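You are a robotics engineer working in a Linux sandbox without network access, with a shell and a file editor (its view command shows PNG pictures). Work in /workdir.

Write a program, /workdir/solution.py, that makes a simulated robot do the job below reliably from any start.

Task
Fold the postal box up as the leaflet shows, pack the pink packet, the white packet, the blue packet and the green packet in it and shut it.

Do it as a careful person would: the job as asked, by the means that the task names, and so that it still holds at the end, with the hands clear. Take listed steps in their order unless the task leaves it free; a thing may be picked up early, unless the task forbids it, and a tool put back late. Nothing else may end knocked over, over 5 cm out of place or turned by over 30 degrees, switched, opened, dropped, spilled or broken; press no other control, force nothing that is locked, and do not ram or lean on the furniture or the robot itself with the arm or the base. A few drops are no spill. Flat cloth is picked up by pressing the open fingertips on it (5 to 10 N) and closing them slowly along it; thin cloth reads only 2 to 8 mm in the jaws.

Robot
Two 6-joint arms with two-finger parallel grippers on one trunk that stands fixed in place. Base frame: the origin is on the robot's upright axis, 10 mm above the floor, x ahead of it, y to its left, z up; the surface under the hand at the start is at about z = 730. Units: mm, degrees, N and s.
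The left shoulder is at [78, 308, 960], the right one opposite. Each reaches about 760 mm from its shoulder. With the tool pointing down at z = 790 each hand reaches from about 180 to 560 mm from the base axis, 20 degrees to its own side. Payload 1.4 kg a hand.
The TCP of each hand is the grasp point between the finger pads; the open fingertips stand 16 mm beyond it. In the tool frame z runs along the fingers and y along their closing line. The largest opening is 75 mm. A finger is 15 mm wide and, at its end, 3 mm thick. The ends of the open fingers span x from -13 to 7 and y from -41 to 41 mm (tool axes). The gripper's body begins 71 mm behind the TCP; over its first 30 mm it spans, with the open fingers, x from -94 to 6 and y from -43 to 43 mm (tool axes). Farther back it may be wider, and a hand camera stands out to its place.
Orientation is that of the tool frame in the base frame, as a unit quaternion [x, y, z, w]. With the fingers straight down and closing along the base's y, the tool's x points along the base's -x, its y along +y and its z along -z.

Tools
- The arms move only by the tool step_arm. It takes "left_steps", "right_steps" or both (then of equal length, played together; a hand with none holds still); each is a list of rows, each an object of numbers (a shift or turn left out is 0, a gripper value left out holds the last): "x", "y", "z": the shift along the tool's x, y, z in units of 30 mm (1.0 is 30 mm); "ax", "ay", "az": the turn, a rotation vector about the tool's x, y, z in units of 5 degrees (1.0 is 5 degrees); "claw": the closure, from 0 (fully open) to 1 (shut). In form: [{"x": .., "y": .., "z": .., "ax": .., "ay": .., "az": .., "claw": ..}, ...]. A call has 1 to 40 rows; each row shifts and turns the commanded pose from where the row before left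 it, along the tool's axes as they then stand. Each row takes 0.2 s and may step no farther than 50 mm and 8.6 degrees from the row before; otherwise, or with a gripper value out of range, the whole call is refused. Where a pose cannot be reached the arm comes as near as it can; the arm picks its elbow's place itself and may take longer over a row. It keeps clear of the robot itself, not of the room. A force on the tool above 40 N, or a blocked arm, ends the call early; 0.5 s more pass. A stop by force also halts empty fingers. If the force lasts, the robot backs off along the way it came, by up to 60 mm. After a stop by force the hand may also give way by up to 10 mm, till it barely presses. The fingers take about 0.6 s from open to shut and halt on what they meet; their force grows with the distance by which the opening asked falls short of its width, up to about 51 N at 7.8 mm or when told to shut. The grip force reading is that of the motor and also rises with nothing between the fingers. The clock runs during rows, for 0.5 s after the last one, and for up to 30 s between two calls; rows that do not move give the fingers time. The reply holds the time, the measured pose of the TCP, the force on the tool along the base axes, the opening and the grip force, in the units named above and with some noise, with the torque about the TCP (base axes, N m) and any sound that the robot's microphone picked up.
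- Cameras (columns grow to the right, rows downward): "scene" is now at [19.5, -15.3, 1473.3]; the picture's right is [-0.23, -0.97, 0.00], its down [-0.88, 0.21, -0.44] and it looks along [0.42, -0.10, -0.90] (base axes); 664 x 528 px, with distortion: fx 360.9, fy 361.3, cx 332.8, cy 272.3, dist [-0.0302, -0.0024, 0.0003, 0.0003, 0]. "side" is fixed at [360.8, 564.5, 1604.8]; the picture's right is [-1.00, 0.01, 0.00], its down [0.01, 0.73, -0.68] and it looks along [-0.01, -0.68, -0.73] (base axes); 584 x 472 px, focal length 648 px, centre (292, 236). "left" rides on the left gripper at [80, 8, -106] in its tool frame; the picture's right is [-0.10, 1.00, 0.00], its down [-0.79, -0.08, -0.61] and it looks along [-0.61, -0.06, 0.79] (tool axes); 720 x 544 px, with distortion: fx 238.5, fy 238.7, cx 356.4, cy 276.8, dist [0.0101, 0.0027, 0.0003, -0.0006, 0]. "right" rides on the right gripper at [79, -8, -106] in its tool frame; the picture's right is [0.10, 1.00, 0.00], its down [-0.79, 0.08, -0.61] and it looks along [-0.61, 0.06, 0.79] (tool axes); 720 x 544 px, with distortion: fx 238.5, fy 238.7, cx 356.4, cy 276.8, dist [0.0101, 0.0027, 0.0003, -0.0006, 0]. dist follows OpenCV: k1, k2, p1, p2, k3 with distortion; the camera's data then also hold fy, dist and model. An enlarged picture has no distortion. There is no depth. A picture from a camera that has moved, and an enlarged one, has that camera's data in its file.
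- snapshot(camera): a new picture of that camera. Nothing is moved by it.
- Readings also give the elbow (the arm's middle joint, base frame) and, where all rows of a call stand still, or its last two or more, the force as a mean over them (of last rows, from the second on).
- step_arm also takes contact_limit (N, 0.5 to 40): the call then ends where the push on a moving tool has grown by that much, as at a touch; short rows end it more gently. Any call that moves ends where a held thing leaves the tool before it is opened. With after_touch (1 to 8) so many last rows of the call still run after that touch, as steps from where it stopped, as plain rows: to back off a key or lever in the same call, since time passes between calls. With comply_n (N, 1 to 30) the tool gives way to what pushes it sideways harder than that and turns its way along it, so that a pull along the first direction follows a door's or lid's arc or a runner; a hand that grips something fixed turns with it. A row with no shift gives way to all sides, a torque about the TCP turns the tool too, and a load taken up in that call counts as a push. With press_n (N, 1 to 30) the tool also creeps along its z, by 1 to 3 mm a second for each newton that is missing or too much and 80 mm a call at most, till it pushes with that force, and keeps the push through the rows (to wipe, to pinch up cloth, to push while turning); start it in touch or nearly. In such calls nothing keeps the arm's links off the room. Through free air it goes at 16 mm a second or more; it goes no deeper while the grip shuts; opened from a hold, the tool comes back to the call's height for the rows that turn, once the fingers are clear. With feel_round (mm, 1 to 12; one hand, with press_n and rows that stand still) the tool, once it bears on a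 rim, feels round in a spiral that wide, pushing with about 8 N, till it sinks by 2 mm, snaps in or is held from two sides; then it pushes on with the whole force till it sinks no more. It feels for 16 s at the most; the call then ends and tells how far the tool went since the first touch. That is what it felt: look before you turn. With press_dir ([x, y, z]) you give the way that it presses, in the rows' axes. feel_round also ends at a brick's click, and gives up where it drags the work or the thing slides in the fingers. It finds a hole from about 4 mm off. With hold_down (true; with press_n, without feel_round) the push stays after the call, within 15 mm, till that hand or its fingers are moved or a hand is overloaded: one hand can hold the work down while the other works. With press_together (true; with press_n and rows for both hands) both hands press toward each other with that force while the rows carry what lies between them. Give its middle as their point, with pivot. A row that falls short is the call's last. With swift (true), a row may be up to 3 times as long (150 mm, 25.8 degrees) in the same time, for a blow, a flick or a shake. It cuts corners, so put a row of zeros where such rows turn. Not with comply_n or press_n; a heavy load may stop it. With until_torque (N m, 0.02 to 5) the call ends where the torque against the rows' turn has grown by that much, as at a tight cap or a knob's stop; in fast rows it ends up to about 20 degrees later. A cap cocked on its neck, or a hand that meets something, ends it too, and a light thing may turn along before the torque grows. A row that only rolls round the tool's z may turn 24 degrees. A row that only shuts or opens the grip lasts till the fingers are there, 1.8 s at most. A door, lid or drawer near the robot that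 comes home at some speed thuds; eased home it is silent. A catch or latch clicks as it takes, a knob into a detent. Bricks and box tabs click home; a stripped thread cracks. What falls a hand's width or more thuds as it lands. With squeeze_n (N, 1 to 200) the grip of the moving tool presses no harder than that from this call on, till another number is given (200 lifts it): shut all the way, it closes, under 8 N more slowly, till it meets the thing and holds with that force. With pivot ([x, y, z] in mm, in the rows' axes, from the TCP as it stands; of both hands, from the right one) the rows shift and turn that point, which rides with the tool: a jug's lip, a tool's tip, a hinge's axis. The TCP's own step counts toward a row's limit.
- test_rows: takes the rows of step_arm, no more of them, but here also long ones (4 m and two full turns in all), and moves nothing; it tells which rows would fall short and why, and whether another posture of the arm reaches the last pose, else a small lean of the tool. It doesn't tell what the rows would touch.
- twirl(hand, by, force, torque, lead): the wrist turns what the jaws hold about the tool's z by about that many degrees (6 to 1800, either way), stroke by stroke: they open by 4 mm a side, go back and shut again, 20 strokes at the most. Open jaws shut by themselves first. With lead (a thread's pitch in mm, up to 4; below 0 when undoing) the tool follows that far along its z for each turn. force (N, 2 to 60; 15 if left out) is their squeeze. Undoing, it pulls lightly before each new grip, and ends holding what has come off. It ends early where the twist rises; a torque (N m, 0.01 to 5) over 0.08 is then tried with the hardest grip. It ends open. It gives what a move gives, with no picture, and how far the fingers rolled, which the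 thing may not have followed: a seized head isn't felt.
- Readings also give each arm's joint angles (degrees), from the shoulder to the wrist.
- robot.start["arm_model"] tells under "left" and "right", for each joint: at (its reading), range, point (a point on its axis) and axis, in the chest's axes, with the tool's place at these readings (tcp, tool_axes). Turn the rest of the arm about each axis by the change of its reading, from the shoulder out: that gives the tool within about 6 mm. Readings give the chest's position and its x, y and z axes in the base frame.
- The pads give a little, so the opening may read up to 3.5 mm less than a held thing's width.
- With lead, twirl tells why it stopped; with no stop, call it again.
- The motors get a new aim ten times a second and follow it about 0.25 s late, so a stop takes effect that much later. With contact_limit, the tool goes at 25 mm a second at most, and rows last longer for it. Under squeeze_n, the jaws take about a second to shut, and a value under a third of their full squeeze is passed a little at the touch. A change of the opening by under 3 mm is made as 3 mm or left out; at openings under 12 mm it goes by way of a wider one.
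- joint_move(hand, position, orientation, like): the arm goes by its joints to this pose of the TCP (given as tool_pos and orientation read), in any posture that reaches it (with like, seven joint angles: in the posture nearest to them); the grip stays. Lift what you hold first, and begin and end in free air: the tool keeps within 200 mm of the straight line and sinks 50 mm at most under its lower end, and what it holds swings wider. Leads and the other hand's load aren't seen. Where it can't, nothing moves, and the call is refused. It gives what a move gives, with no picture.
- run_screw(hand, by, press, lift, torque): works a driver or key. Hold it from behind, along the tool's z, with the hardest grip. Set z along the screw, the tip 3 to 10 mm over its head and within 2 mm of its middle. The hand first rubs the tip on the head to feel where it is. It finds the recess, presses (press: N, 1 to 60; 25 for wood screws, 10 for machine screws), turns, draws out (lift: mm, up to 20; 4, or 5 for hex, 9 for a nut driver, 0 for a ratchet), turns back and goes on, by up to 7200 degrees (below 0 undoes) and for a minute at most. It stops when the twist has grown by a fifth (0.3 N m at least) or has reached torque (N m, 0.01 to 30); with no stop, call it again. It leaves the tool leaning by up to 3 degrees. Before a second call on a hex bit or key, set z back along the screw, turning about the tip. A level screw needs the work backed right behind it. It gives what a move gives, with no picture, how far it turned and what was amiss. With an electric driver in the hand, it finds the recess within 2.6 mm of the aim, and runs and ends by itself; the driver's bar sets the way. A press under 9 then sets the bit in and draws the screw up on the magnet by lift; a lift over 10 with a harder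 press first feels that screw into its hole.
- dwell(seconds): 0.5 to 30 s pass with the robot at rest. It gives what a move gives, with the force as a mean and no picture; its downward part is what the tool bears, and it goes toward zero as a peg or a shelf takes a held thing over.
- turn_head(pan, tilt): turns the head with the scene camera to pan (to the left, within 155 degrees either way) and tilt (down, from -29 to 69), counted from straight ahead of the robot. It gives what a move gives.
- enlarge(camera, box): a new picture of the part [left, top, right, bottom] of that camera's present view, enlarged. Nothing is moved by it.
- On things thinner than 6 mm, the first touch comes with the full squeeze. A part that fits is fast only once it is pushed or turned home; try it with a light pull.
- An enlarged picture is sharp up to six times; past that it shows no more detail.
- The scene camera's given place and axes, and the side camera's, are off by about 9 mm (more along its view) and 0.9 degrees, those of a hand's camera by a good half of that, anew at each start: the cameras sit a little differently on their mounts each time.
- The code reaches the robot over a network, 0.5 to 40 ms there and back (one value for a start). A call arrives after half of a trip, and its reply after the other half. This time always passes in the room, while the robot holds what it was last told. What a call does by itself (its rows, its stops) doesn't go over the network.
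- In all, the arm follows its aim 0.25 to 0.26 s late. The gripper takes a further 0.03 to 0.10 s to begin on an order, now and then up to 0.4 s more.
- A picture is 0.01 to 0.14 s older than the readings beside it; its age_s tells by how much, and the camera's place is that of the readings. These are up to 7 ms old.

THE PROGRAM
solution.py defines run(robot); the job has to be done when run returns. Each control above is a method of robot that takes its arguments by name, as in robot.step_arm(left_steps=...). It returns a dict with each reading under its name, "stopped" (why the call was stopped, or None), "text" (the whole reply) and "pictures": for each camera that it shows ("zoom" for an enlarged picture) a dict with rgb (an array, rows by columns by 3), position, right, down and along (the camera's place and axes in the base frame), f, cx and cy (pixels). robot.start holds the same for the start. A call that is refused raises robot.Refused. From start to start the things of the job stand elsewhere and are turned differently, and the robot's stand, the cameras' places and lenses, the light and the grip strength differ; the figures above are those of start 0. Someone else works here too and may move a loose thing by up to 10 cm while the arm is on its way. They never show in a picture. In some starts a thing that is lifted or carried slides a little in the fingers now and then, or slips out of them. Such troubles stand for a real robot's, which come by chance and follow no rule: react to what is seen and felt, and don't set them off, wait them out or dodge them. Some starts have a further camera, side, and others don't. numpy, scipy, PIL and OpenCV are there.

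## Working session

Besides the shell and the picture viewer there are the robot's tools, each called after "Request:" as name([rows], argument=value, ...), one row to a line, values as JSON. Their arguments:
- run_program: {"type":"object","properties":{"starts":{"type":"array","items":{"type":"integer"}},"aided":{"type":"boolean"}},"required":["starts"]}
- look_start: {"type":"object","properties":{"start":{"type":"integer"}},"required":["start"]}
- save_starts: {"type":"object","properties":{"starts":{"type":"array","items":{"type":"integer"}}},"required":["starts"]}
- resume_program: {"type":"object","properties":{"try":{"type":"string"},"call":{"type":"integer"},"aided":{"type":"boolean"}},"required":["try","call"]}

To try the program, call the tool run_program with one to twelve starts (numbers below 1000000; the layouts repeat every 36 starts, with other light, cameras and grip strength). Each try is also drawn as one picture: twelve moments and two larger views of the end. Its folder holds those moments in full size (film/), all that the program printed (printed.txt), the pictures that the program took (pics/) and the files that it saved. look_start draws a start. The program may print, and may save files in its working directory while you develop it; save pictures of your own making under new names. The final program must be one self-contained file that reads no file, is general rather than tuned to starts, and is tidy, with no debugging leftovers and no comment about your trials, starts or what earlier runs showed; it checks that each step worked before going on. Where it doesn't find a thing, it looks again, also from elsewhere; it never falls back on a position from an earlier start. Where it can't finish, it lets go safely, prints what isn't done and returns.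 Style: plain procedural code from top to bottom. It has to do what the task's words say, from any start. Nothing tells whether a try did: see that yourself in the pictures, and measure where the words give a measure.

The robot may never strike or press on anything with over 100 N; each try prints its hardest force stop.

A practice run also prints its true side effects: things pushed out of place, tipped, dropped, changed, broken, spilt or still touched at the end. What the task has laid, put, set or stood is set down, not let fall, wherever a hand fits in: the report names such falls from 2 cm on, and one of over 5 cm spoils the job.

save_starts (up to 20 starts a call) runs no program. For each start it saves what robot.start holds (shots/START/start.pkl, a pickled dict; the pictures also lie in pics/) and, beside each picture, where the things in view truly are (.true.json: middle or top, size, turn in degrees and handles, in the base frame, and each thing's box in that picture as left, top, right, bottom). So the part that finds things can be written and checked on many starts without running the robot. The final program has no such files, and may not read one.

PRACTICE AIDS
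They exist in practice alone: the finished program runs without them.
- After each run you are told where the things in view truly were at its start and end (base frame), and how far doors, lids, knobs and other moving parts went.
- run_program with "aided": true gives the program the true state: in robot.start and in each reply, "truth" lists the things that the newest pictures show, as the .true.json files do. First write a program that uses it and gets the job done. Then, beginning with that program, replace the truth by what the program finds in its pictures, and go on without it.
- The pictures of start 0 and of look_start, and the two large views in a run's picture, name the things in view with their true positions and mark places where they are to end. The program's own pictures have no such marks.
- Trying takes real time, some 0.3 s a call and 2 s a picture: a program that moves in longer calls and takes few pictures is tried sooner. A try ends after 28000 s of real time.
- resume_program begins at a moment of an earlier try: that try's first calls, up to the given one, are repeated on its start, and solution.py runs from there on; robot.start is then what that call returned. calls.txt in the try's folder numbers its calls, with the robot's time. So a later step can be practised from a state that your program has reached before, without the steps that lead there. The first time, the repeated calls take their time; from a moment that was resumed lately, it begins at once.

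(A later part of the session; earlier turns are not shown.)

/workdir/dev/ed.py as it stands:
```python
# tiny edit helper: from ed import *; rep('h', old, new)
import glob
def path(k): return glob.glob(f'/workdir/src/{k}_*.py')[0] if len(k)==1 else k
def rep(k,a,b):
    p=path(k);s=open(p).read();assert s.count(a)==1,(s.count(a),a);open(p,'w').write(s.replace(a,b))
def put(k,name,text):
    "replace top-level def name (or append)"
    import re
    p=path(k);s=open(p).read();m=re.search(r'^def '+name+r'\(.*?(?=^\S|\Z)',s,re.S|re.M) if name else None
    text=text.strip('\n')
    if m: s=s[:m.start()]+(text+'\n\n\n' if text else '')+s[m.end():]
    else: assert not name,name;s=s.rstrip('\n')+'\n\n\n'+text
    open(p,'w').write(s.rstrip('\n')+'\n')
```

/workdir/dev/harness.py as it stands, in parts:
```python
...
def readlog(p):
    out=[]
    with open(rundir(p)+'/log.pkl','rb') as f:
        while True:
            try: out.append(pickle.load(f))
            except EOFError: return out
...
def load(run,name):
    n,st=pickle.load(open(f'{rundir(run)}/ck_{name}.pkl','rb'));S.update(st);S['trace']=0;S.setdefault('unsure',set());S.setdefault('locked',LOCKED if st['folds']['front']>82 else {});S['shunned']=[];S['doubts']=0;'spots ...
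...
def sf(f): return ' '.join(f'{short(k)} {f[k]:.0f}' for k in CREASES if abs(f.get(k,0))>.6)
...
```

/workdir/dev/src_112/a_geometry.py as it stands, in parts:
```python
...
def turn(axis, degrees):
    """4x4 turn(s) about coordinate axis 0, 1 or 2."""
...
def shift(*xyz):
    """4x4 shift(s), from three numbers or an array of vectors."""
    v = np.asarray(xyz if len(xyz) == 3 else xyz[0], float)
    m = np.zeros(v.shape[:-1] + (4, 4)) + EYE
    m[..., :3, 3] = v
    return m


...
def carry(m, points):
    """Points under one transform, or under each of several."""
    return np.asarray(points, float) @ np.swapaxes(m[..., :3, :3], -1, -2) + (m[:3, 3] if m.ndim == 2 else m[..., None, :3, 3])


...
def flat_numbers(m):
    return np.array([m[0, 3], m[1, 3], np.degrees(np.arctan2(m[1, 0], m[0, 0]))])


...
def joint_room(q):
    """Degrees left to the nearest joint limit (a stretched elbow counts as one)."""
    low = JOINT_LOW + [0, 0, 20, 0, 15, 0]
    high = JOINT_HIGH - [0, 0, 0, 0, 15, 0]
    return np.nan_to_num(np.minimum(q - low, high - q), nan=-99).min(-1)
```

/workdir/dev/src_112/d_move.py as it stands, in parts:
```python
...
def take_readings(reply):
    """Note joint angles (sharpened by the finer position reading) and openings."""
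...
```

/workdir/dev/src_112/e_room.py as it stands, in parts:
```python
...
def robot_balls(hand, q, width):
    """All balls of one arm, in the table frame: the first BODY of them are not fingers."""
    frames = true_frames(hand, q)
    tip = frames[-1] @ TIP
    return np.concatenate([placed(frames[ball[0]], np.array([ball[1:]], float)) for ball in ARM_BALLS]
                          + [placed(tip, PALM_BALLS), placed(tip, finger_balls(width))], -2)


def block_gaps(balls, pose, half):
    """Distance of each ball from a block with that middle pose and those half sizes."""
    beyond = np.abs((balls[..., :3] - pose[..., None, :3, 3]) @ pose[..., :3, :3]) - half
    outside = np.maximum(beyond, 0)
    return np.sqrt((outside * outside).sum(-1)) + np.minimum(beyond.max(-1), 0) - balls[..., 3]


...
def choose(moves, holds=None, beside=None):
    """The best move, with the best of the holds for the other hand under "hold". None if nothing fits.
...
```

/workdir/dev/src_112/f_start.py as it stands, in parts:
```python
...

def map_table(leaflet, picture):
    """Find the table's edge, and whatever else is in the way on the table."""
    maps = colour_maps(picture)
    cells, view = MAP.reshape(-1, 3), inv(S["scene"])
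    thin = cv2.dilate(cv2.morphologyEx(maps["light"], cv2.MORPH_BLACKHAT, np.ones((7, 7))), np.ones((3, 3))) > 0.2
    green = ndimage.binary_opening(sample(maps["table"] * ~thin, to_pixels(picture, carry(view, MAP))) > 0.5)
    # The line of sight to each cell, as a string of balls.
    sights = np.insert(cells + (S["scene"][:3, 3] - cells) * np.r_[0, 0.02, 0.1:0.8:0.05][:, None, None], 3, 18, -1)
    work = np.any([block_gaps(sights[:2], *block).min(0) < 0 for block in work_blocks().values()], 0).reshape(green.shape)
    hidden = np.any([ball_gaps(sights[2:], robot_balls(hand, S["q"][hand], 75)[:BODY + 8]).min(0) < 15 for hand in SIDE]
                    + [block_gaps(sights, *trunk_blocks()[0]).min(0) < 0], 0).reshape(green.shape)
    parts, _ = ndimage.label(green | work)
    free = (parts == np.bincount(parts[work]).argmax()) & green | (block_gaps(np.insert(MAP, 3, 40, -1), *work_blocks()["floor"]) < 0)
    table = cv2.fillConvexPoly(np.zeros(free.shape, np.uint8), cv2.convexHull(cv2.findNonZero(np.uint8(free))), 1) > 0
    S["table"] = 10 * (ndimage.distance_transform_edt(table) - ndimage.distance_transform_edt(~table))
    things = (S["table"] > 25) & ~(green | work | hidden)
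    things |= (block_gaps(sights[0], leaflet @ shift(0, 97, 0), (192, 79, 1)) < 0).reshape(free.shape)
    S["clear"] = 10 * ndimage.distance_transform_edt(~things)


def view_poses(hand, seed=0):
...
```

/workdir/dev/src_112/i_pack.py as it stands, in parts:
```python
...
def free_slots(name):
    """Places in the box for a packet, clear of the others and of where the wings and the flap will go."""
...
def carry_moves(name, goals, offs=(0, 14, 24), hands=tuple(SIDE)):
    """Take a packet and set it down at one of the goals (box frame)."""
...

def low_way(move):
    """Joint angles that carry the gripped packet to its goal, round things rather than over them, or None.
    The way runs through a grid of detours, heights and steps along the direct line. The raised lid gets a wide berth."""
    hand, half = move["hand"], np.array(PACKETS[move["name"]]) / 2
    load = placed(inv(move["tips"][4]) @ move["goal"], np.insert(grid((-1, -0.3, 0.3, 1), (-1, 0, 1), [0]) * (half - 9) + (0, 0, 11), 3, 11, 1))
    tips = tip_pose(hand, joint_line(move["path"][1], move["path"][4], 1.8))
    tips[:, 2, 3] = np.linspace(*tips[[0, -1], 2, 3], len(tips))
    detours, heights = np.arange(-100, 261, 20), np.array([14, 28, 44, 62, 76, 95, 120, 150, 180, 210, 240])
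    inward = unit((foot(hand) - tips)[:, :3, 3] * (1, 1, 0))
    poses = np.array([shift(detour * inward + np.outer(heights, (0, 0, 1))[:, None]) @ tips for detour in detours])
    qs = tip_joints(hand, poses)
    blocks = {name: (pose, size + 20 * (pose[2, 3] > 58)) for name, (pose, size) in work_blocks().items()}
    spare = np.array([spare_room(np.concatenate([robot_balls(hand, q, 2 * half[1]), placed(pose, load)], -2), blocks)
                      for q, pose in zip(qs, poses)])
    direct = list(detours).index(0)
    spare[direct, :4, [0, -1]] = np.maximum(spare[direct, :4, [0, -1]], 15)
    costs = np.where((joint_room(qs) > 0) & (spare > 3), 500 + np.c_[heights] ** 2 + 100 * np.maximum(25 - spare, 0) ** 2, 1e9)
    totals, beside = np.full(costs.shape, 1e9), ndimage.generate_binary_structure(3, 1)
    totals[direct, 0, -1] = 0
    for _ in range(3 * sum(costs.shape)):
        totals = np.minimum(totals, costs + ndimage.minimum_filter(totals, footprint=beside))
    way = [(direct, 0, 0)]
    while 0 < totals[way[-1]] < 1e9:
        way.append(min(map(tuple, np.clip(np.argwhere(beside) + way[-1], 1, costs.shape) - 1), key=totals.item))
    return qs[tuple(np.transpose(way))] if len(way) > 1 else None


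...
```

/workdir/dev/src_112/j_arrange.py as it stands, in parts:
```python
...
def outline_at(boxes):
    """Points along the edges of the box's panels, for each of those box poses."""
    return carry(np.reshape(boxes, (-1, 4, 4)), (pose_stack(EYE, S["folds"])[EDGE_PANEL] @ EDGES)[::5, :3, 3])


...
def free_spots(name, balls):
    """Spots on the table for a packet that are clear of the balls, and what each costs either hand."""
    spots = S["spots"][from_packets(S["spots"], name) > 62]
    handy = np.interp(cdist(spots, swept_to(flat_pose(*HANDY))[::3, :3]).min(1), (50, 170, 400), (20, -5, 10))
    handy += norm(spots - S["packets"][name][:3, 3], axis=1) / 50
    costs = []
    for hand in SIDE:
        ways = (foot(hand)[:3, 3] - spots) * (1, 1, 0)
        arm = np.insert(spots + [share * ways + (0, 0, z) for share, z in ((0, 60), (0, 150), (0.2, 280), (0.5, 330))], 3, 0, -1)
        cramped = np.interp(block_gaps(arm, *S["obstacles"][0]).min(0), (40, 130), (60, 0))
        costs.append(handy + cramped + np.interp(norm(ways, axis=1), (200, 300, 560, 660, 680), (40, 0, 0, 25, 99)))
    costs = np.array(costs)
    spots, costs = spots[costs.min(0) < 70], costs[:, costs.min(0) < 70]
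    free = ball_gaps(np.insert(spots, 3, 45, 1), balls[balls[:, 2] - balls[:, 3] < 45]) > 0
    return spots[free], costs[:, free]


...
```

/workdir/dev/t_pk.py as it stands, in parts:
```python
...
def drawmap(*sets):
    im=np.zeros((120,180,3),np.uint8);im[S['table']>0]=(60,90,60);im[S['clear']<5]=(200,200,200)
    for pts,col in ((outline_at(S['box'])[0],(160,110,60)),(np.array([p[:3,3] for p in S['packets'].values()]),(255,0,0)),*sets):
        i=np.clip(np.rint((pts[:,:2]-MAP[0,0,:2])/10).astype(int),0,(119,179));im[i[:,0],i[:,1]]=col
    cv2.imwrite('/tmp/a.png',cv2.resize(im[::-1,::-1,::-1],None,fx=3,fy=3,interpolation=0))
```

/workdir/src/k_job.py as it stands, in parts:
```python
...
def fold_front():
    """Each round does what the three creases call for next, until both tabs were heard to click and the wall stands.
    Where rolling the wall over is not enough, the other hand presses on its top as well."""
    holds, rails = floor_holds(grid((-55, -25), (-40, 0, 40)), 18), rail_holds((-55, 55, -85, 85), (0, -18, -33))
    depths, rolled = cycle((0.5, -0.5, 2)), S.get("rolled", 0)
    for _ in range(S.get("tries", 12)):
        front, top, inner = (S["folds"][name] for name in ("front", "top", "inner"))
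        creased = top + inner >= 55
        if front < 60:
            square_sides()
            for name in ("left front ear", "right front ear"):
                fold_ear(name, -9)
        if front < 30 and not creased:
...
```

View /tmp/a.png

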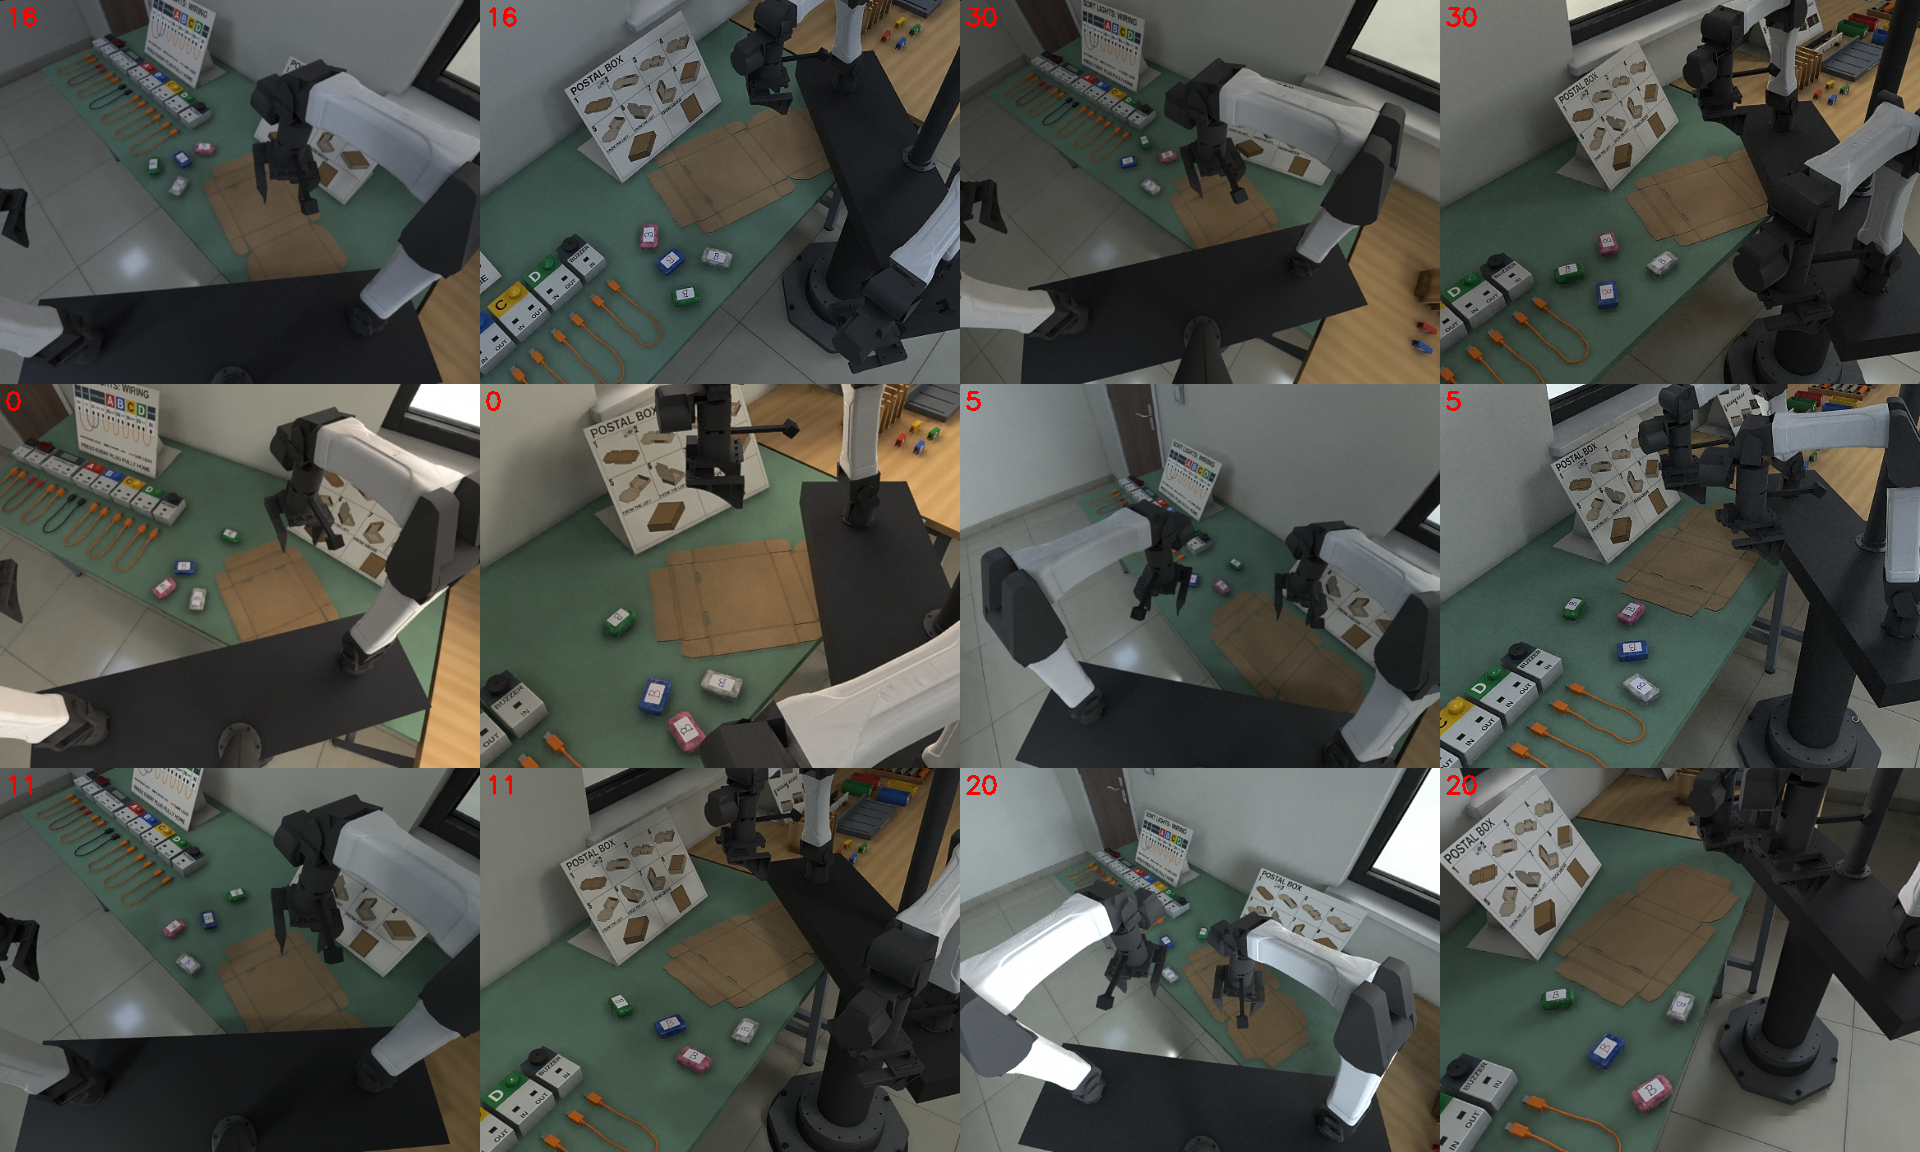

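```bash
cd /workdir && cat > dev/q_.py <<'E'
from t_pk import *
ims=[]
for d in sorted(glob.glob('/workdir/runs/112_*')):
    r=tuple(d.split('/')[-1].split('_start'));load(r,'cal')
    L=S['obstacles'][0][0]@shift(0,-152,60)@turn(0,-60)
    pts=MAP[S['table']>0][:,:2].astype(np.float32)
    hull=cv2.approxPolyDP(cv2.convexHull(pts),15,True)[:,0]
    out=[]
    for a,b in zip(hull,np.roll(hull,-1,0)):
        if norm(b-a)>500:
            A,B=carry(inv(L),np.c_[[a,b],[0,0]])
            out.append(f'{A[:2].round()}->{B[:2].round()}')
    print(r[1],flat_numbers(L).round(),*out)
    for n,c,k,rp in readlog(r):
        if rp.get('stopped') and ('force' in rp['stopped'] or 'block' in rp['stopped']):
            take_readings(rp);h=[x[:-6] for x in k if x.endswith('_steps')];h=h[0] if h else k.get('hand')
            B=robot_balls(h,S['q'][h],S['width'][h]);P=carry(inv(L),B[:,:3]);i=(P[:,1]+B[:,3]).argmax()
            print('    ',n,h,rp['stopped'][:70],'ball',i,P[i].round(),B[i,3])
E
cd dev && python3 q_.py
```

```text
11 [ 502. -328. -139.] [-1058.  -478.]->[-279. -471.] [  45. -436.]->[396. -53.] [215. 240.]->[-457.  219.] [-457.  219.]->[-1058.  -478.]
16 [ 560. -273. -142.] [-875. -435.]->[ 129. -435.] [ 129. -435.]->[498. -13.] [466. 254.]->[-359.  240.] [-359.  240.]->[-875. -435.]
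     992 right stopped in row 9 (right hand): the force on the tool passed its limit  ball 9 [338. 198. 262.] 42.0
     996 right stopped in row 6 (right hand): the arm was blocked (forearm on somethi ball 9 [336. 203. 262.] 42.0
     1005 right stopped in row 12 (right hand): the force on the tool passed its limit ball 9 [341. 229. 269.] 42.0
     1009 right stopped in row 6 (right hand): the arm was blocked (forearm on somethi ball 9 [341. 233. 268.] 42.0
176 [ 685. -311.  -96.] [-1061.  -345.]->[ 279. -479.] [ 451. -391.]->[501. 197.] [501. 197.]->[-241.  282.] [-619.  243.]->[-1202.   -58.]
     185 right stopped in row 3 (right hand): the force on the tool passed its limit  ball 9 [ -69. -169.  145.] 42.0
177 [ 474. -453. -155.] [-797. -544.]->[ 484. -388.] [ 526. -253.]->[278. 274.] [251. 287.]->[-481.  192.] [-481.  192.]->[-820. -522.]
20 [ 668. -225. -124.] [-1057.  -339.]->[ 153. -449.] [234. 234.]->[-293.  191.] [-293.  191.]->[-1057.  -339.]
236 [ 652. -215. -123.] [-1104.  -334.]->[-164. -433.] [259. 216.]->[-299.  208.] [-299.  208.]->[-1104.  -334.]
29 [ 514. -325. -136.] [-975. -348.]->[-196. -414.] [  66. -414.]->[453. -51.] [404. 244.]->[-361.  297.] [-361.  297.]->[-975. -348.]
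30 [ 450. -387. -125.] [-1168.  -181.]->[ -90. -420.] [431. 159.]->[-432.  355.] [-432.  355.]->[-1168.  -181.]
     111 right stopped in row 4 (right hand): the force on the tool passed its limit  ball 99 [-101.  -93.  103.] 12.0
     928 right stopped in row 13 (right hand): the arm was blocked; the commanded pos ball 9 [369. 149. 269.] 42.0
     932 right stopped in row 6 (right hand): the arm was blocked (forearm on somethi ball 9 [373. 152. 269.] 42.0
31 [ 470. -324. -133.] [-1155.  -541.]->[ -47. -426.] [ -47. -426.]->[320. -71.] [290. 284.]->[-533.  215.] [-533.  215.]->[-1178.  -384.]
34 [ 637. -326.  -98.] [-1111.  -496.]->[ -95. -473.] [ 411. -336.]->[375. 244.] [375. 244.]->[-821.  208.] [-821.  208.]->[-1187.  -224.]
35 [ 618. -170. -134.] [-974. -515.]->[ 159. -440.] [ 159. -440.]->[527. -88.] [301. 264.]->[-337.  193.] [-337.  193.]->[-987. -430.]
5 [ 460. -361. -131.] [-1286.  -427.]->[ -75. -435.] [ -75. -435.]->[347. -82.] [356. 243.]->[-515.  256.] [-515.  256.]->[-1286.  -427.]
     468 right stopped in row 3 (right hand): the force on the tool passed its limit  ball 9 [-215.  -78.  184.] 42.0
     685 left stopped in row 7 (left hand): the force on the tool passed its limit a ball 9 [-266. -181.  214.] 42.0
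     893 left stopped in row 8 (left hand): the force on the tool passed its limit a ball 9 [-338. -186.  181.] 42.0
```

```bash
cd /workdir && cat src/a_geometry.py | head -120; sed -n 1,199p src/c_camera.py
```

```text
import re
from contextlib import suppress
from functools import cache, partial
from itertools import cycle, product

import cv2
import numpy as np
from scipy import ndimage
from scipy.optimize import differential_evolution, least_squares
from scipy.spatial.distance import cdist
from scipy.spatial.transform import Rotation

inv = np.linalg.inv
norm = np.linalg.norm
EYE = np.eye(4)

# What the program knows at present: readings, calibration, the box and its surroundings.
S = {}


class GiveUp(Exception):
    """A step cannot be done."""


# ---------------------------------------------------------------- rigid transforms

def turn(axis, degrees):
    """4x4 turn(s) about coordinate axis 0, 1 or 2."""
    a = np.radians(degrees)
    m = np.zeros(np.shape(a) + (4, 4)) + EYE
    i, j = (axis + 1) % 3, (axis + 2) % 3
    m[..., i, i] = m[..., j, j] = np.cos(a)
    m[..., j, i] = np.sin(a)
    m[..., i, j] = -np.sin(a)
    return m


def shift(*xyz):
    """4x4 shift(s), from three numbers or an array of vectors."""
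    v = np.asarray(xyz if len(xyz) == 3 else xyz[0], float)
    m = np.zeros(v.shape[:-1] + (4, 4)) + EYE
    m[..., :3, 3] = v
    return m


def motion(x):
    """4x4 from a shift and a rotation vector in degrees."""
    m = shift(x[:3])
    m[:3, :3] = cv2.Rodrigues(np.radians(np.asarray(x[3:6], float)))[0]
    return m


def unmotion(m):
    return np.r_[m[:3, 3], np.degrees(Rotation.from_matrix(m[:3, :3]).as_rotvec())]


def carry(m, points):
    """Points under one transform, or under each of several."""
    return np.asarray(points, float) @ np.swapaxes(m[..., :3, :3], -1, -2) + (m[:3, 3] if m.ndim == 2 else m[..., None, :3, 3])


def unit(v):
    v = np.asarray(v, float)
    return v / (norm(v, axis=-1, keepdims=True) + 1e-9)


def flat_pose(x, y, yaw):
    return shift(np.stack([x, y, 0 * x], -1)) @ turn(2, yaw)


def flat_numbers(m):
    return np.array([m[0, 3], m[1, 3], np.degrees(np.arctan2(m[1, 0], m[0, 0]))])


def grid(*axes):
    return np.stack(np.meshgrid(*axes, indexing="ij"), -1).reshape(-1, len(axes)).astype(float)


def between(a, b, step, turn_step=6.0):
    """Poses along the straight line from a (left out) to b."""
    spin = unmotion(inv(a) @ b)[3:]
    way = b[:3, 3] - a[:3, 3]
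    n = int(max(norm(way) / step, norm(spin) / turn_step)) + 1
    return [shift(way * k / n) @ a @ motion(np.r_[0, 0, 0, spin * k / n]) for k in range(1, n + 1)]


# ---------------------------------------------------------------- the arms

SIDE = {"left": 1, "right": -1}
OTHER = {"left": "right", "right": "left"}
JOINT_LOW = np.array([-148, -88, 2, -88, 2, -118.0])
JOINT_HIGH = np.array([173, 118, 175, 88, 178, 118.0])
TOOL = shift(166.3, 0, -44) @ turn(1, 90)
TIP = shift(0, 0, 14)


def arm_frames(hand, q):
    """Frames of the six links and of the TCP, counted from the arm's foot."""
    s = SIDE[hand]
    q = np.asarray(q, float)
    frames = [turn(2, -s * q[..., 0])]
    for link in (shift(20, 0, 0) @ turn(1, q[..., 1]),
                 shift(0, 0, 264) @ turn(1, q[..., 2] - 90),
                 shift(245, 0, 60) @ turn(1, q[..., 3]),
                 shift(74, 0, 0) @ turn(2, s * (q[..., 4] - 90)),
                 turn(0, -s * q[..., 5]), TOOL):
        frames.append(frames[-1] @ link)
    return frames


def arm_joints(hand, tcp):
    """Joint angles for TCP pose(s) counted from the arm's foot; NaN where out of reach."""
    s = SIDE[hand]
    wrist = tcp @ inv(TOOL)
    x, y, z = np.moveaxis(wrist[..., :3, 3], -1, 0)
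    swing = np.degrees(np.arctan2(y, x))
    m = turn(2, -swing) @ wrist
    yaw = np.arcsin(np.clip(m[..., 1, 0], -1, 1))
    pitch = np.arctan2(-m[..., 2, 0], m[..., 0, 0])
    roll = np.arctan2(-m[..., 1, 2], m[..., 1, 1])
# ---------------------------------------------------------------- pictures

def stated_pose(picture):
    """The camera's pose in the base frame, as the robot states it."""
    m = shift(picture["position"])
    axes = np.array([picture["right"], picture["down"], picture["along"]]).T
    m[:3, :3] = Rotation.from_matrix(axes).as_matrix()
    return m


def to_pixels(picture, points):
    """Pixels of points that are given in the camera's frame."""
    z = np.maximum(points[..., 2], 1)
    x, y = points[..., 0] / z, points[..., 1] / z
    if picture.get("dist") is not None:
        k1, k2, p1, p2, k3 = picture["dist"]
        r = np.minimum(x * x + y * y, 4)
        g = 1 + k1 * r + k2 * r * r + k3 * r ** 3
        x, y = (x * g + 2 * p1 * x * y + p2 * (r + 2 * x * x), y * g + p1 * (r + 2 * y * y) + 2 * p2 * x * y)
    return np.stack([picture["cx"] + picture["f"] * x, picture["cy"] + picture.get("fy", picture["f"]) * y], -1) - 0.5


def sample(image, pixels):
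    """Image values at pixel positions of any shape; zero outside the image."""
    xy = np.clip(pixels, -1e4, 1e4).astype(np.float32)
    grid = xy.reshape(-1, xy.shape[-2], 2)
    values = cv2.remap(image, grid[..., 0], grid[..., 1], cv2.INTER_LINEAR)
    return values.reshape(xy.shape[:-1] + image.shape[2:])


# Log ratios of red to green and of green to blue, counted from the table's; tolerance; least log brightness.
HUES = {"table": (0, 0, 0.15, -1.3), "card": (0.44, 0.17, 0.18, -1.5), "white": (0.24, -0.15, 0.13, -0.1),
        "pink": (0.72, -0.3, 0.28, -1.5), "blue": (-0.2, -0.7, 0.45, -1.5), "green": (-0.6, 0.38, 0.48, -1.5)}


def colour_maps(picture):
    """A mask for each of the hues, and how much redder than the table each pixel is."""
    rgb = cv2.GaussianBlur(picture["rgb"].astype(np.float32), (0, 0), 0.8) + 2
    logs = np.log(np.dstack([rgb[..., :2] / rgb[..., 1:], rgb[..., 1]]))
    green = (logs[..., 1] - logs[..., 0] > 0.25) & (logs[..., 0] < -0.1) & (logs[..., 2] > 3)
    table = np.median(logs[green], 0) if green.mean() > 0.02 else np.float32([-0.25, 0.14, 4.4])
    red, yellow, light = np.moveaxis(logs - table, -1, 0)
    maps = {name: np.float32((np.hypot(red - a, yellow - b) < spread) & (light > least))
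            for name, (a, b, spread, least) in HUES.items()}
    return {**maps, "redness": rgb[..., 0] - np.exp(table[0]) * rgb[..., 1], "light": light}


def free_edges(poses):
    """Numbers of the edge frames that a camera at the origin sees against what lies beyond the box."""
    frames = poses[EDGE_PANEL] @ EDGES
    across = unit(np.cross(frames[:, :3, 0], frames[:, :3, 3]))
    across *= np.sign((across * frames[:, :3, 1]).sum(1))[:, None]
    return np.flatnonzero(np.all([np.isinf(panel_hits(poses, frames[:, :3, 3] + d * across)).all(0) for d in (2.5, 5, 8)], 0))


def trace_rim(picture, maps, poses, edges, reach):
    """Where card meets table near those edges. Gives their panels, their points in the flat blank, the pixels
    found and the outward normals there."""
    frames = poses[EDGE_PANEL[edges]] @ EDGES[edges]
    along, outward, normal, middle = np.moveaxis(frames[:, :3], -1, 0)
    half = -CARD / 2 * np.sign((middle * normal).sum(1))[:, None]
    points = middle + half * normal
    at = to_pixels(picture, points)
    out = unit((to_pixels(picture, points + along) - at)[:, ::-1] * [1, -1])
    out *= np.sign(((to_pixels(picture, points + outward) - at) * out).sum(1))[:, None]
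    thick = np.maximum(((to_pixels(picture, middle - half * normal) - at) * out).sum(1), 0)
    steps = np.arange(-reach, reach + 0.1, 0.5)
    n = out[:, None]
    line = at[:, None] + steps[:, None] * n
    drop = sample(maps["redness"], line - 0.75 * n) - sample(maps["redness"], line + 0.75 * n)
    fits = (sample(maps["card"], line - 2.5 * n) > 0.9) & (sample(maps["table"], line + (3 + thick[:, None, None]) * n) > 0.9)
    score = drop * fits * (1 - 0.5 * np.abs(steps) / reach)
    i = np.arange(len(at))
    j = np.clip(score.argmax(1), 1, len(steps) - 2)
    for _ in range(2):
        j = np.clip(j + (drop[i, j + 1] > drop[i, j]) - (drop[i, j - 1] > drop[i, j]).astype(int), 1, len(steps) - 2)
    peak = (drop[i, j + 1] - drop[i, j - 1]) / (2 * drop[i, j] - drop[i, j + 1] - drop[i, j - 1] + 1e-6)
    found = at + (steps[j] + 0.25 * np.clip(peak, -1, 1))[:, None] * out
    good = (score[i, j] > 1.5) & (points[:, 2] > 20)
    return EDGE_PANEL[edges][good], (EDGES[edges, :, 3] + half * (0, 0, 1, 0))[good], found[good], out[good]


def rim_errors(picture, poses, traced):
    panels, points, found, out = traced
    return ((to_pixels(picture, (poses[panels] @ points[..., None])[:, :3, 0]) - found) * out).sum(1)


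def fit_view(picture, view, reaches=(40, 30, 20, 12, 8, 5, 4)):
    """Refine view (box to camera) by the panels that still lie flat; also gives the rim that agrees with it."""
    maps, poses = colour_maps(picture), pose_stack(EYE, S["folds"])
    edges = free_edges(view @ poses)
    edges = edges[poses[EDGE_PANEL[edges], 2, 2] > 0.9995]
    for reach in reaches:
        traced = trace_rim(picture, maps, view @ poses, edges, reach)
        fit = least_squares(lambda x: np.r_[rim_errors(picture, motion(x) @ view @ poses, traced), x * reach / 40],
                            np.zeros(6), loss="cauchy", f_scale=reach / 8, max_nfev=15)
        view = motion(fit.x) @ view
    agree = np.abs(rim_errors(picture, view @ poses, traced)) < 0.7
    return view, tuple(part[agree] for part in traced)


def edge_map(picture, maps):
    """Above zero where an edge runs through a pixel, below it on plain card or table."""
    logs = cv2.GaussianBlur(np.log(picture["rgb"].astype(np.float32) + 12), (0, 0), 0.8)
    steep = np.square(np.gradient(logs, axis=(0, 1))).sum(0).mean(2)
    ground = maps["card"] + maps["table"] + maps["white"]
    return (steep / (steep + 6 * np.median(steep[ground > 0]) + 3e-4) - 0.3) * (cv2.dilate(ground, np.ones((9, 9))) > 0)


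def likeness(picture, card, edges, poses):
    """How well panels at those poses (camera frame) match a picture: by the card they cover and the edges they show."""
    cover = np.zeros(card.shape, np.uint8)
    for pose, outline in zip(poses, OUTLINES):
        layers = np.int32(16 * to_pixels(picture, carry(pose, outline)))
        cv2.polylines(cv2.fillPoly(cover, layers[:1], 1, shift=4), layers, True, 1, shift=4)
    frames = poses[EDGE_PANEL[CUT]] @ EDGES[CUT]
    frames = frames[(panel_hits(poses, frames[:, :3, 3]) > 0.996).all(0)]
    lines = cv2.morphologyEx(cover, cv2.MORPH_GRADIENT, None)
    cv2.polylines(lines, np.int32(16 * to_pixels(picture, carry(frames, [(-2, 0, 0), (2, 0, 0)]))), False, 1, 2, shift=4)
    return sum(weight * cv2.mean(values, mask)[0] * cv2.countNonZero(mask) for values, mask, weight in ((card, cover, 0.15), (edges, lines, 0.4)))


def hand_camera(hand, q, cal=None):
    """True pose of a hand's camera in the table frame."""
    cal = S["cal"][hand] if cal is None else cal
    return true_frames(hand, q, cal)[-1] @ S["mount"][hand] @ motion(cal[18:24])


def fit_arm(hand, sights):
    """Calibrate an arm from (joint readings, picture, traced rim, panel poses) of several views."""
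    qs = np.array([sight[0] for sight in sights])

    def errors(x):
        cameras = inv(hand_camera(hand, qs + np.c_[x[24:] * 0.12, np.zeros((len(qs), 5))],
                                  CAL_MEAN + CAL_SPREAD * x[:24]))
        return np.concatenate([rim_errors(picture, camera @ poses, traced) / 0.6
                               for camera, (_, picture, traced, poses) in zip(cameras, sights)] + [x])

    fit = least_squares(errors, np.r_[(S["cal"][hand] - CAL_MEAN) / CAL_SPREAD, np.zeros(len(qs))], method="lm")
    S["cal"][hand] = CAL_MEAN + CAL_SPREAD * fit.x[:24]
    return 0.6 * np.sqrt(np.mean(fit.fun[:-len(fit.x)] ** 2))


# ---------------------------------------------------------------- finding things with the scene camera

def search(picture, camera, layers, points, weights, guesses, spread):
    """The flat pose, near one of the guesses (x, y, yaw), at which the points best agree with the layers of a
    picture, each point having a weight for each layer. Also gives the agreement."""
    rng = np.random.default_rng(0)
    layers = np.atleast_3d(cv2.GaussianBlur(np.dstack(layers), (0, 0), 1))
    for shrink in 0.65 ** np.arange(8):
        scores = np.concatenate([
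            sample(layers, to_pixels(picture, carry(inv(camera) @ flat_pose(*some.T), points))).reshape(len(some), -1)
            @ np.ravel(weights) for some in np.array_split(guesses, len(guesses) // 500 + 1)])
        best = guesses[np.argsort(-scores)[:12]]
        guesses = np.vstack([best, *best + rng.normal(size=(25, len(best), 3)) * spread * shrink])
    return flat_pose(*best[0]), scores.max()


def search_box(picture, maps, guesses):
    points = grid(np.arange(-420, 250, 18), np.arange(-216, 217, 18), [CARD])
    view = inv(S["scene"]) @ S["box"]
    inside = np.isfinite(panel_hits(pose_stack(view, S["folds"]), carry(view, points))).any(0)
    near = ndimage.binary_dilation(inside.reshape(-1, 25), iterations=2).ravel()
    return search(picture, S["scene"], [maps["card"] - maps["table"]], points[near], (2 * inside[near] - 1) / near.sum(), guesses, (15, 15, 5))


def search_packet(picture, camera, maps, name):
    """A packet is a block of its colour with a white label on top, and table or card around it."""
    half = np.array(PACKETS[name]) / 2
    points = grid(np.arange(-55, 56, 5), np.arange(-45, 46, 5), [half[2]])
    beyond = (np.abs(points[:, :2]) - half[:2]).max(1)
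    label = (np.abs(points[:, :2]) < (17, 12)).all(1)
    body, ring = (beyond < 0) & ~label, (beyond > 3) & (beyond < 18)
    points[label, 2] *= 2
    weights = np.c_[body / body.sum() - ring / ring.sum() + 0.3 * (name != "white") * label / label.sum(), 0.5 * label / label.sum(), ring / ring.sum() - body / body.sum()]
    spots = grid(np.arange(100, 900, 5), np.arange(-750, 750, 5), [half[2]]).reshape(160, 300, 3)
    ground = maps["table"] + maps["card"]
    steep = norm(spots - camera[:3, 3], axis=-1) < 1.9 * camera[2, 3]
    plan = steep * sample(maps[name], to_pixels(picture, carry(inv(camera), spots)))
    blob = (cv2.blur(plan, (11, 11)) - cv2.blur(plan, (25, 25)))[::2, ::2].ravel()
    spots = spots[::2, ::2].reshape(-1, 3)[np.argsort(-blob)[:1500]]
    spots = spots[np.argsort(sight_gaps(camera, spots) < 5, kind="stable")[:160]]
    guesses = np.vstack([grid([x], [y], np.arange(0, 180, 20)) for x, y, _ in spots])
    return search(picture, camera, [maps[name], maps["white"], ground], points, weights / 2.5, guesses, (4, 4, 9))


def search_leaflet(picture, maps):
    """The leaflet is a board of 420 by 305 mm that stands near the blank, leans back and faces the robot."""
    points = grid(np.arange(-262.5, 263, 21), np.r_[-40, -25, -8, 8, 25, 40:300:35], [0])
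    board = (np.abs(points[:, 0]) < 210) & (points[:, 1] > 0)
    points[points[:, 1] > 0] = carry(turn(0, 60), points[points[:, 1] > 0])
    guesses = grid(np.arange(150, 900, 35), np.arange(-750, 750, 35), np.arange(-150, -29, 12))
    guesses[:, 2] += np.degrees(np.arctan2(guesses[:, 1], guesses[:, 0]))
    weights = np.c_[1 - 2 * board, 0.3 * board, 2 * board] / np.where(board, board.sum(), (~board).sum())[:, None]
    drawings = np.minimum(cv2.blur(maps["card"], (25, 25)), cv2.blur(maps["white"], (25, 25)))
    from_box = cdist((flat_pose(*guesses.T) @ (0, 76, 0, 1))[:, :3], carry(S["box"], grid((-250, -80, 90), [0], [0]))).min(1)
    return search(picture, S["scene"], [maps["table"], maps["white"] + maps["card"], drawings], points, weights,
                  guesses[(from_box > 200) & (from_box < 600)], (15, 15, 5))
```

```bash
cd /workdir && cat > dev/e_.py <<'E'
from ed import *
rep('f','''def map_table(leaflet, picture):
    """Find the table's edge, and whatever else is in the way on the table."""''','''def wall_behind(leaflet):
    """A block for the wall along the table's far edge, with what juts out of it."""
    points = MAP[S["table"] > 0]
    facing = min((leaflet @ turn(2, yaw) for yaw in range(-20, 21)), key=lambda pose: np.ptp(carry(inv(pose), points)[:, 1]))
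    return facing @ shift(0, carry(inv(facing), points)[:, 1].max() + 440, 0), (1500, 500, 1000)


def map_table(leaflet, picture):
    """Find the table's edge, and whatever else is in the way on the table."""''')
E
cd dev && python3 e_.py && cat > q_.py <<'E'
from t_pk import *
ims=[];seen={}
for f in sorted(glob.glob('/workdir/runs/*/ck_cal.pkl'))[::-1]:
    r=tuple(f.split('/')[-2].split('_start'))
    if int(r[1])%36 in seen: continue
    st=pickle.load(open(f,'rb'))[1]
    if 'table' not in st or not st.get('obstacles') or st['table'].shape!=(120,180): continue
    seen[int(r[1])%36]=1;S.update(st)
    L=S['obstacles'][0][0]@shift(0,-152,60)@turn(0,-60)
    w=wall_behind(L)
    im=np.zeros((120,180,3),np.uint8);im[S['table']>0]=(60,90,60);im[S['clear']<5]=(200,200,200)
    im[block_gaps(np.insert(MAP,3,0,-1),*w)<0,0]=160
    i=np.clip(np.rint((outline_at(S['box'])[0][:,:2]-MAP[0,0,:2])/10).astype(int),0,(119,179));im[i[:,0],i[:,1]]=(160,110,60)
    im=cv2.resize(im[::-1,::-1,::-1],None,fx=1.5,fy=1.5,interpolation=0);cv2.putText(im,r[1],(5,20),0,.6,(255,255,255),1);ims.append(im)
print(len(ims))
while len(ims)%6: ims.append(0*ims[0])
cv2.imwrite('/tmp/a.png',np.vstack([np.hstack(ims[i:i+6]) for i in range(0,len(ims),6)]))
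E
python3 q_.py
```

```text
25
```

View /tmp/a.png

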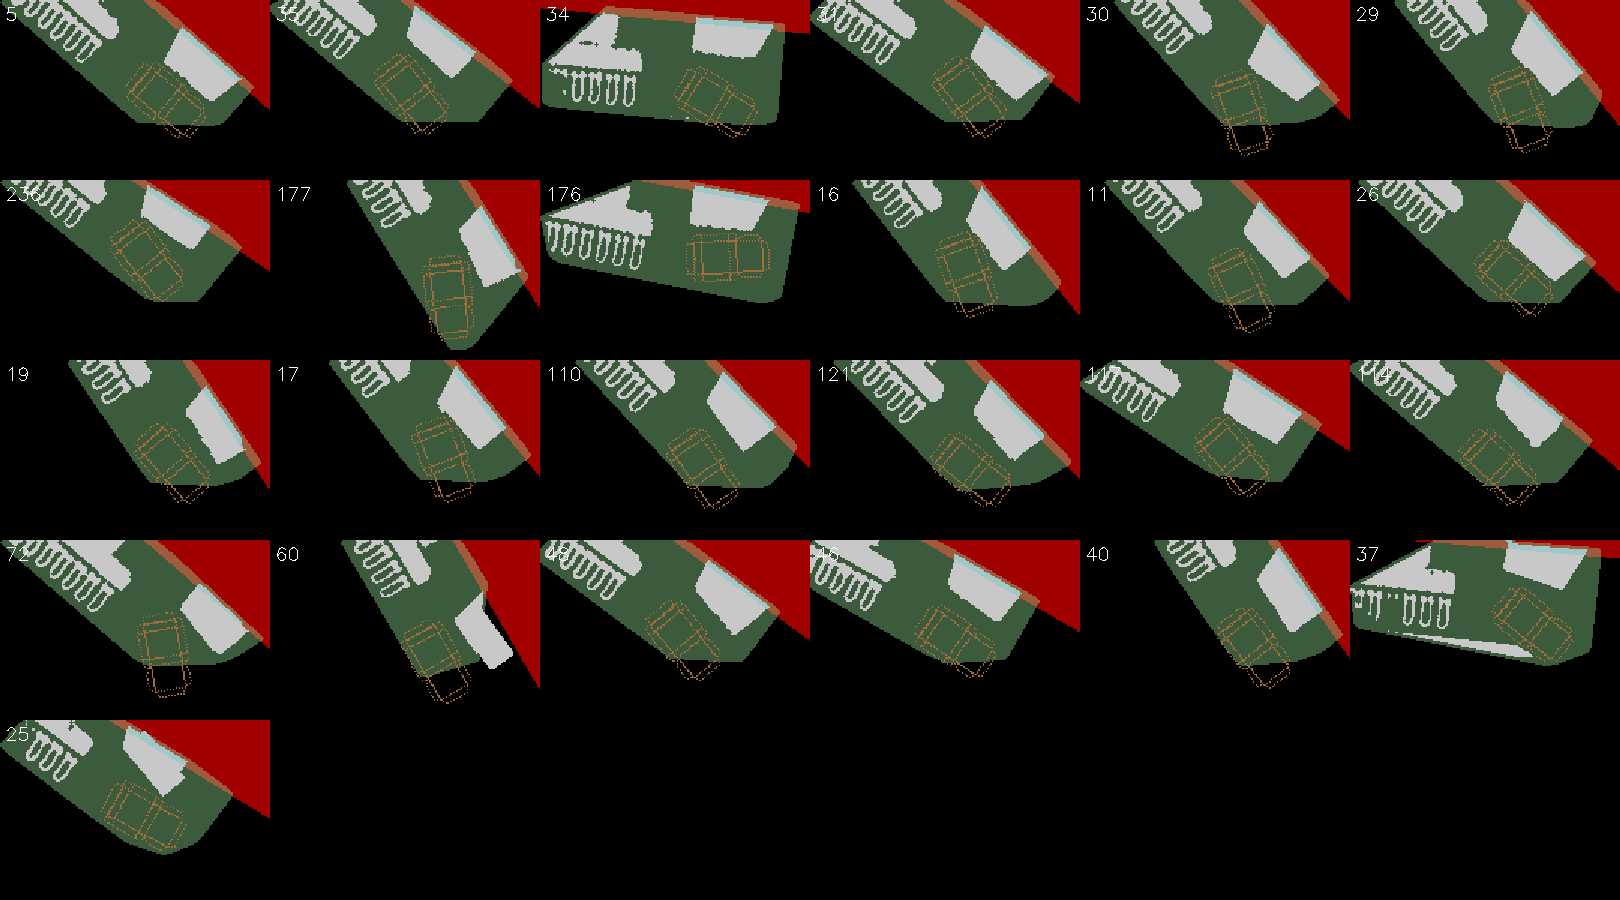

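```bash
cd /workdir && cat > dev/e_.py <<'E'
from ed import *
rep('f','''    S["clear"] = 10 * ndimage.distance_transform_edt(~things)
''','''    S["clear"] = 10 * ndimage.distance_transform_edt(~things)
    S["obstacles"].append(wall_behind(leaflet))
''')
rep('j','''block_gaps(arm, *S["obstacles"][0]).min(0)''','''np.min([block_gaps(arm, *block) for block in S["obstacles"]], (0, 1))''')
rep('k','S.get("rolled", 0)','False')
E
cd dev && python3 e_.py && grep -n "way\|grip\|place\|tow\|aside\|DONE 7\|there" ../runs/112_start177/o.txt | sed -n '/DONE 7/,$p' | cut -c1-130 | head -40; ls ../runs/112_start177 | tr '\n' ' '
```

```text
195:[1005] DONE 7 fold the back wall up 2572
198:[1010] there pink [   3.6   -0.  -179.8] 
199:[1012] grip pink right 28.5 43.7
200:[1012] way False
204:[1020] there pink [   2.6   -0.1 -177.3] 
205:[1022] grip pink right 17.8 43.6
206:[1022] way False
210:[1030] there pink [-5.6  1.1  2.1] 
211:[1032] grip pink right 15.4 43.5
212:[1032] way False
216:[1037] place [ 430. -110.   90.] 27.3 59 overhang -10.0
218:[1038] aside green [ 630.7 -243.4    5. ] right [ 350.  -380.   -15.4] 15
220:[1041] there green [ 8.1 -1.4  1.5] 
221:[1043] grip green right 14.7 43.7
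222:[1043] way (77, 185)
224:[1054] tow [527.1 -51.   65.8] ('left', array([ 430., -110.,   90.]), 60) []
226:[1066] there pink [-6.3  0.4  2.6] 
227:[1068] grip pink right 25.5 43.9
228:[1068] way False
232:[1076] there pink [-6.4  0.3  2.4] 
233:[1078] grip pink right 15.6 43.6
234:[1078] way False
238:[1086] there pink [-8.7  0.7  0.8] 
239:[1088] grip pink right 11.1 43.6
240:[1088] way False
244:[1096] there pink [-8.5  0.6  2.2] 
245:[1098] grip pink right 5.3 43.5
246:[1098] way (73, 93)
252:[1113] there white [-10.6   5.5  -2. ] 
253:[1115] grip white left 40.8 41.7
254:[1115] way (25, 67)
260:[1124] place [490. -70.  84.] -3.4 70 overhang 10.0
262:[1125] tow [ 435.4 -111.1   90.2] ('left', array([490., -70.,  84.]), 57) []
264:[1137] there blue [-4.3 -2.4 -2.1] 
265:[1139] grip blue right -0.6 46.5
266:[1139] way (39, 75)
270:[1149] place [490. -50.  42.] 27.7 58 overhang -10.0
271:[1150] tow [488.7 -69.7  82.9] ('left', array([490., -50.,  42.]), 53) []
273:[1161] there green [ 5.1 -2.4 -0.4] 
274:[1163] grip green right 34.9 41.6
calls.txt ck_1005.pkl ck_1006.pkl ck_101.pkl ck_1016.pkl ck_1026.pkl ck_1036.pkl ck_1063.pkl ck_1072.pkl ck_1082.pkl ck_1092.pkl ck_1107.pkl ck_1109.pkl ck_1121.pkl ck_1123.pkl ck_1134.pkl ck_1146.pkl ck_1148.pkl ck_1158.pkl ck_1172.pkl ck_1182.pkl ck_119.pkl ck_1245.pkl ck_141.pkl ck_161.pkl ck_184.pkl ck_205.pkl ck_223.pkl ck_241.pkl ck_259.pkl ck_279.pkl ck_300.pkl ck_339.pkl ck_364.pkl ck_388.pkl ck_413.pkl ck_436.pkl ck_459.pkl ck_468.pkl ck_477.pkl ck_487.pkl ck_505.pkl ck_531.pkl ck_542.pkl ck_568.pkl ck_623.pkl ck_634.pkl ck_652.pkl ck_670.pkl ck_690.pkl ck_699.pkl ck_710.pkl ck_720.pkl ck_731.pkl ck_749.pkl ck_767.pkl ck_785.pkl ck_805.pkl ck_825.pkl ck_843.pkl ck_861.pkl ck_881.pkl ck_901.pkl ck_921.pkl ck_947.pkl ck_981.pkl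 ck_cal.pkl ck_s0.pkl ck_s1.pkl ck_s2.pkl ck_s3.pkl ck_s4.pkl ck_s5.pkl ck_s6.pkl ck_s7.pkl ck_s8.pkl ck_s9.pkl film film.png log.pkl looks.pkl o.txt pics printed.txt solution.py 
```

```bash
cd /workdir/dev && cat > q_.py <<'E'
from t_pk import *
load((112,177),'1016');name='pink'
print(flat_numbers(S['box']),sf(S['folds']),{k:flat_numbers(p) for k,p in S['packets'].items()})
t=time.time();m=choose(carry_moves(name,free_slots(name),(0,)));print(time.time()-t,m['score'],m['path'][[1,4]])
st=S['packets'].pop(name);t=time.time();print(low_way(m) is None,time.time()-t)
move=m
import inspect,textwrap
src=open('/workdir/src/i_pack.py').read();src=src[src.index('def low_way'):src.index('    totals, beside')]+'    return qs,spare,tips\n'
exec(src);qs,spare,tips=low_way(m)
ok=(joint_room(qs)>0);good=ok&(spare>3)
for k in range(len(tips)): print(k,tips[k,:3,3].round(),ok[:,:,k].sum(),good[:,:,k].sum(),''.join(str(min(9,x)) for x in good[:,:,k].sum(1)),''.join(str(min(9,x)) for x in good[:,:,k].sum(0)))
S['packets'][name]=st;drawmap((tips[:,:3,3],(255,255,0)))
E
python3 q_.py
```

```text
[527.1 -50.9  65.9] front 90 top 78 inner 102 back 29 flap 53 RS 89 RFE 90 RBE 86 RW 89 LS 89 LFE 90 LBE 92 LW 95 {'white': array([619.2, 113.5, 165.1]), 'green': array([ 630.6, -243.2,    7.4]), 'blue': array([ 672.5, -160.9,   15.8]), 'pink': array([ 715.4, -286. ,   -0.3])}
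0.12166857719421387 24.2334267175765 [[ -0.1  74.1  44.   22.6  80.5 -14.7]
 [ 43.3  56.6  75.3  31.1 130.   60.1]]
False 1.038414478302002
0 [ 724. -283.    6.] 147 48 0000072343344333333 11111115999
1 [ 718. -268.    6.] 147 45 0000012344444433333 00000018999
2 [ 711. -253.    6.] 147 50 0000013344444444443 00000029999
3 [ 704. -238.    6.] 149 55 0000013455544444444 00000069999
4 [ 697. -224.    6.] 150 58 0000024465544444444 00000369999
5 [ 689. -210.    6.] 150 61 0000024565555444444 00000489999
6 [ 682. -196.    6.] 151 68 0000135765555544445 00023499999
7 [ 674. -183.    6.] 151 73 0000148666555554445 01133599999
8 [ 665. -170.    6.] 153 80 0000378566655555554 02333699999
9 [ 657. -157.    6.] 153 81 0000475666665555564 02224899999
10 [ 648. -145.    6.] 155 85 0000556776666655654 01135999999
11 [ 639. -134.    6.] 155 87 0000456877666666644 00146999999
12 [ 630. -122.    6.] 156 93 0000357887777777544 00059999999
13 [ 620. -112.    6.] 158 95 0000457898887775444 00189999999
14 [ 611. -101.    6.] 159 99 0000457998888875444 01299999999
15 [601. -91.   6.] 161 105 0000469999998855444 13699999999
16 [592. -82.   6.] 162 108 0001499999998655444 34799999999
17 [582. -73.   6.] 163 111 0002599999987655444 46799999999
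18 [572. -64.   6.] 164 114 0003899999886655544 66799999999
19 [563. -56.   6.] 166 117 0006899999876655544 77789999999
20 [553. -48.   6.] 167 119 0006899999976655544 77889999999
21 [543. -41.   6.] 170 119 0006899999976655544 67889999999
22 [534. -34.   6.] 172 118 0006999999876655544 57789999999
23 [524. -27.   6.] 173 118 0016999999876655544 56799999999
24 [514. -21.   6.] 175 116 0026999998876655544 44699999999
25 [505. -15.   6.] 177 115 0035999988876655444 44499999999
```

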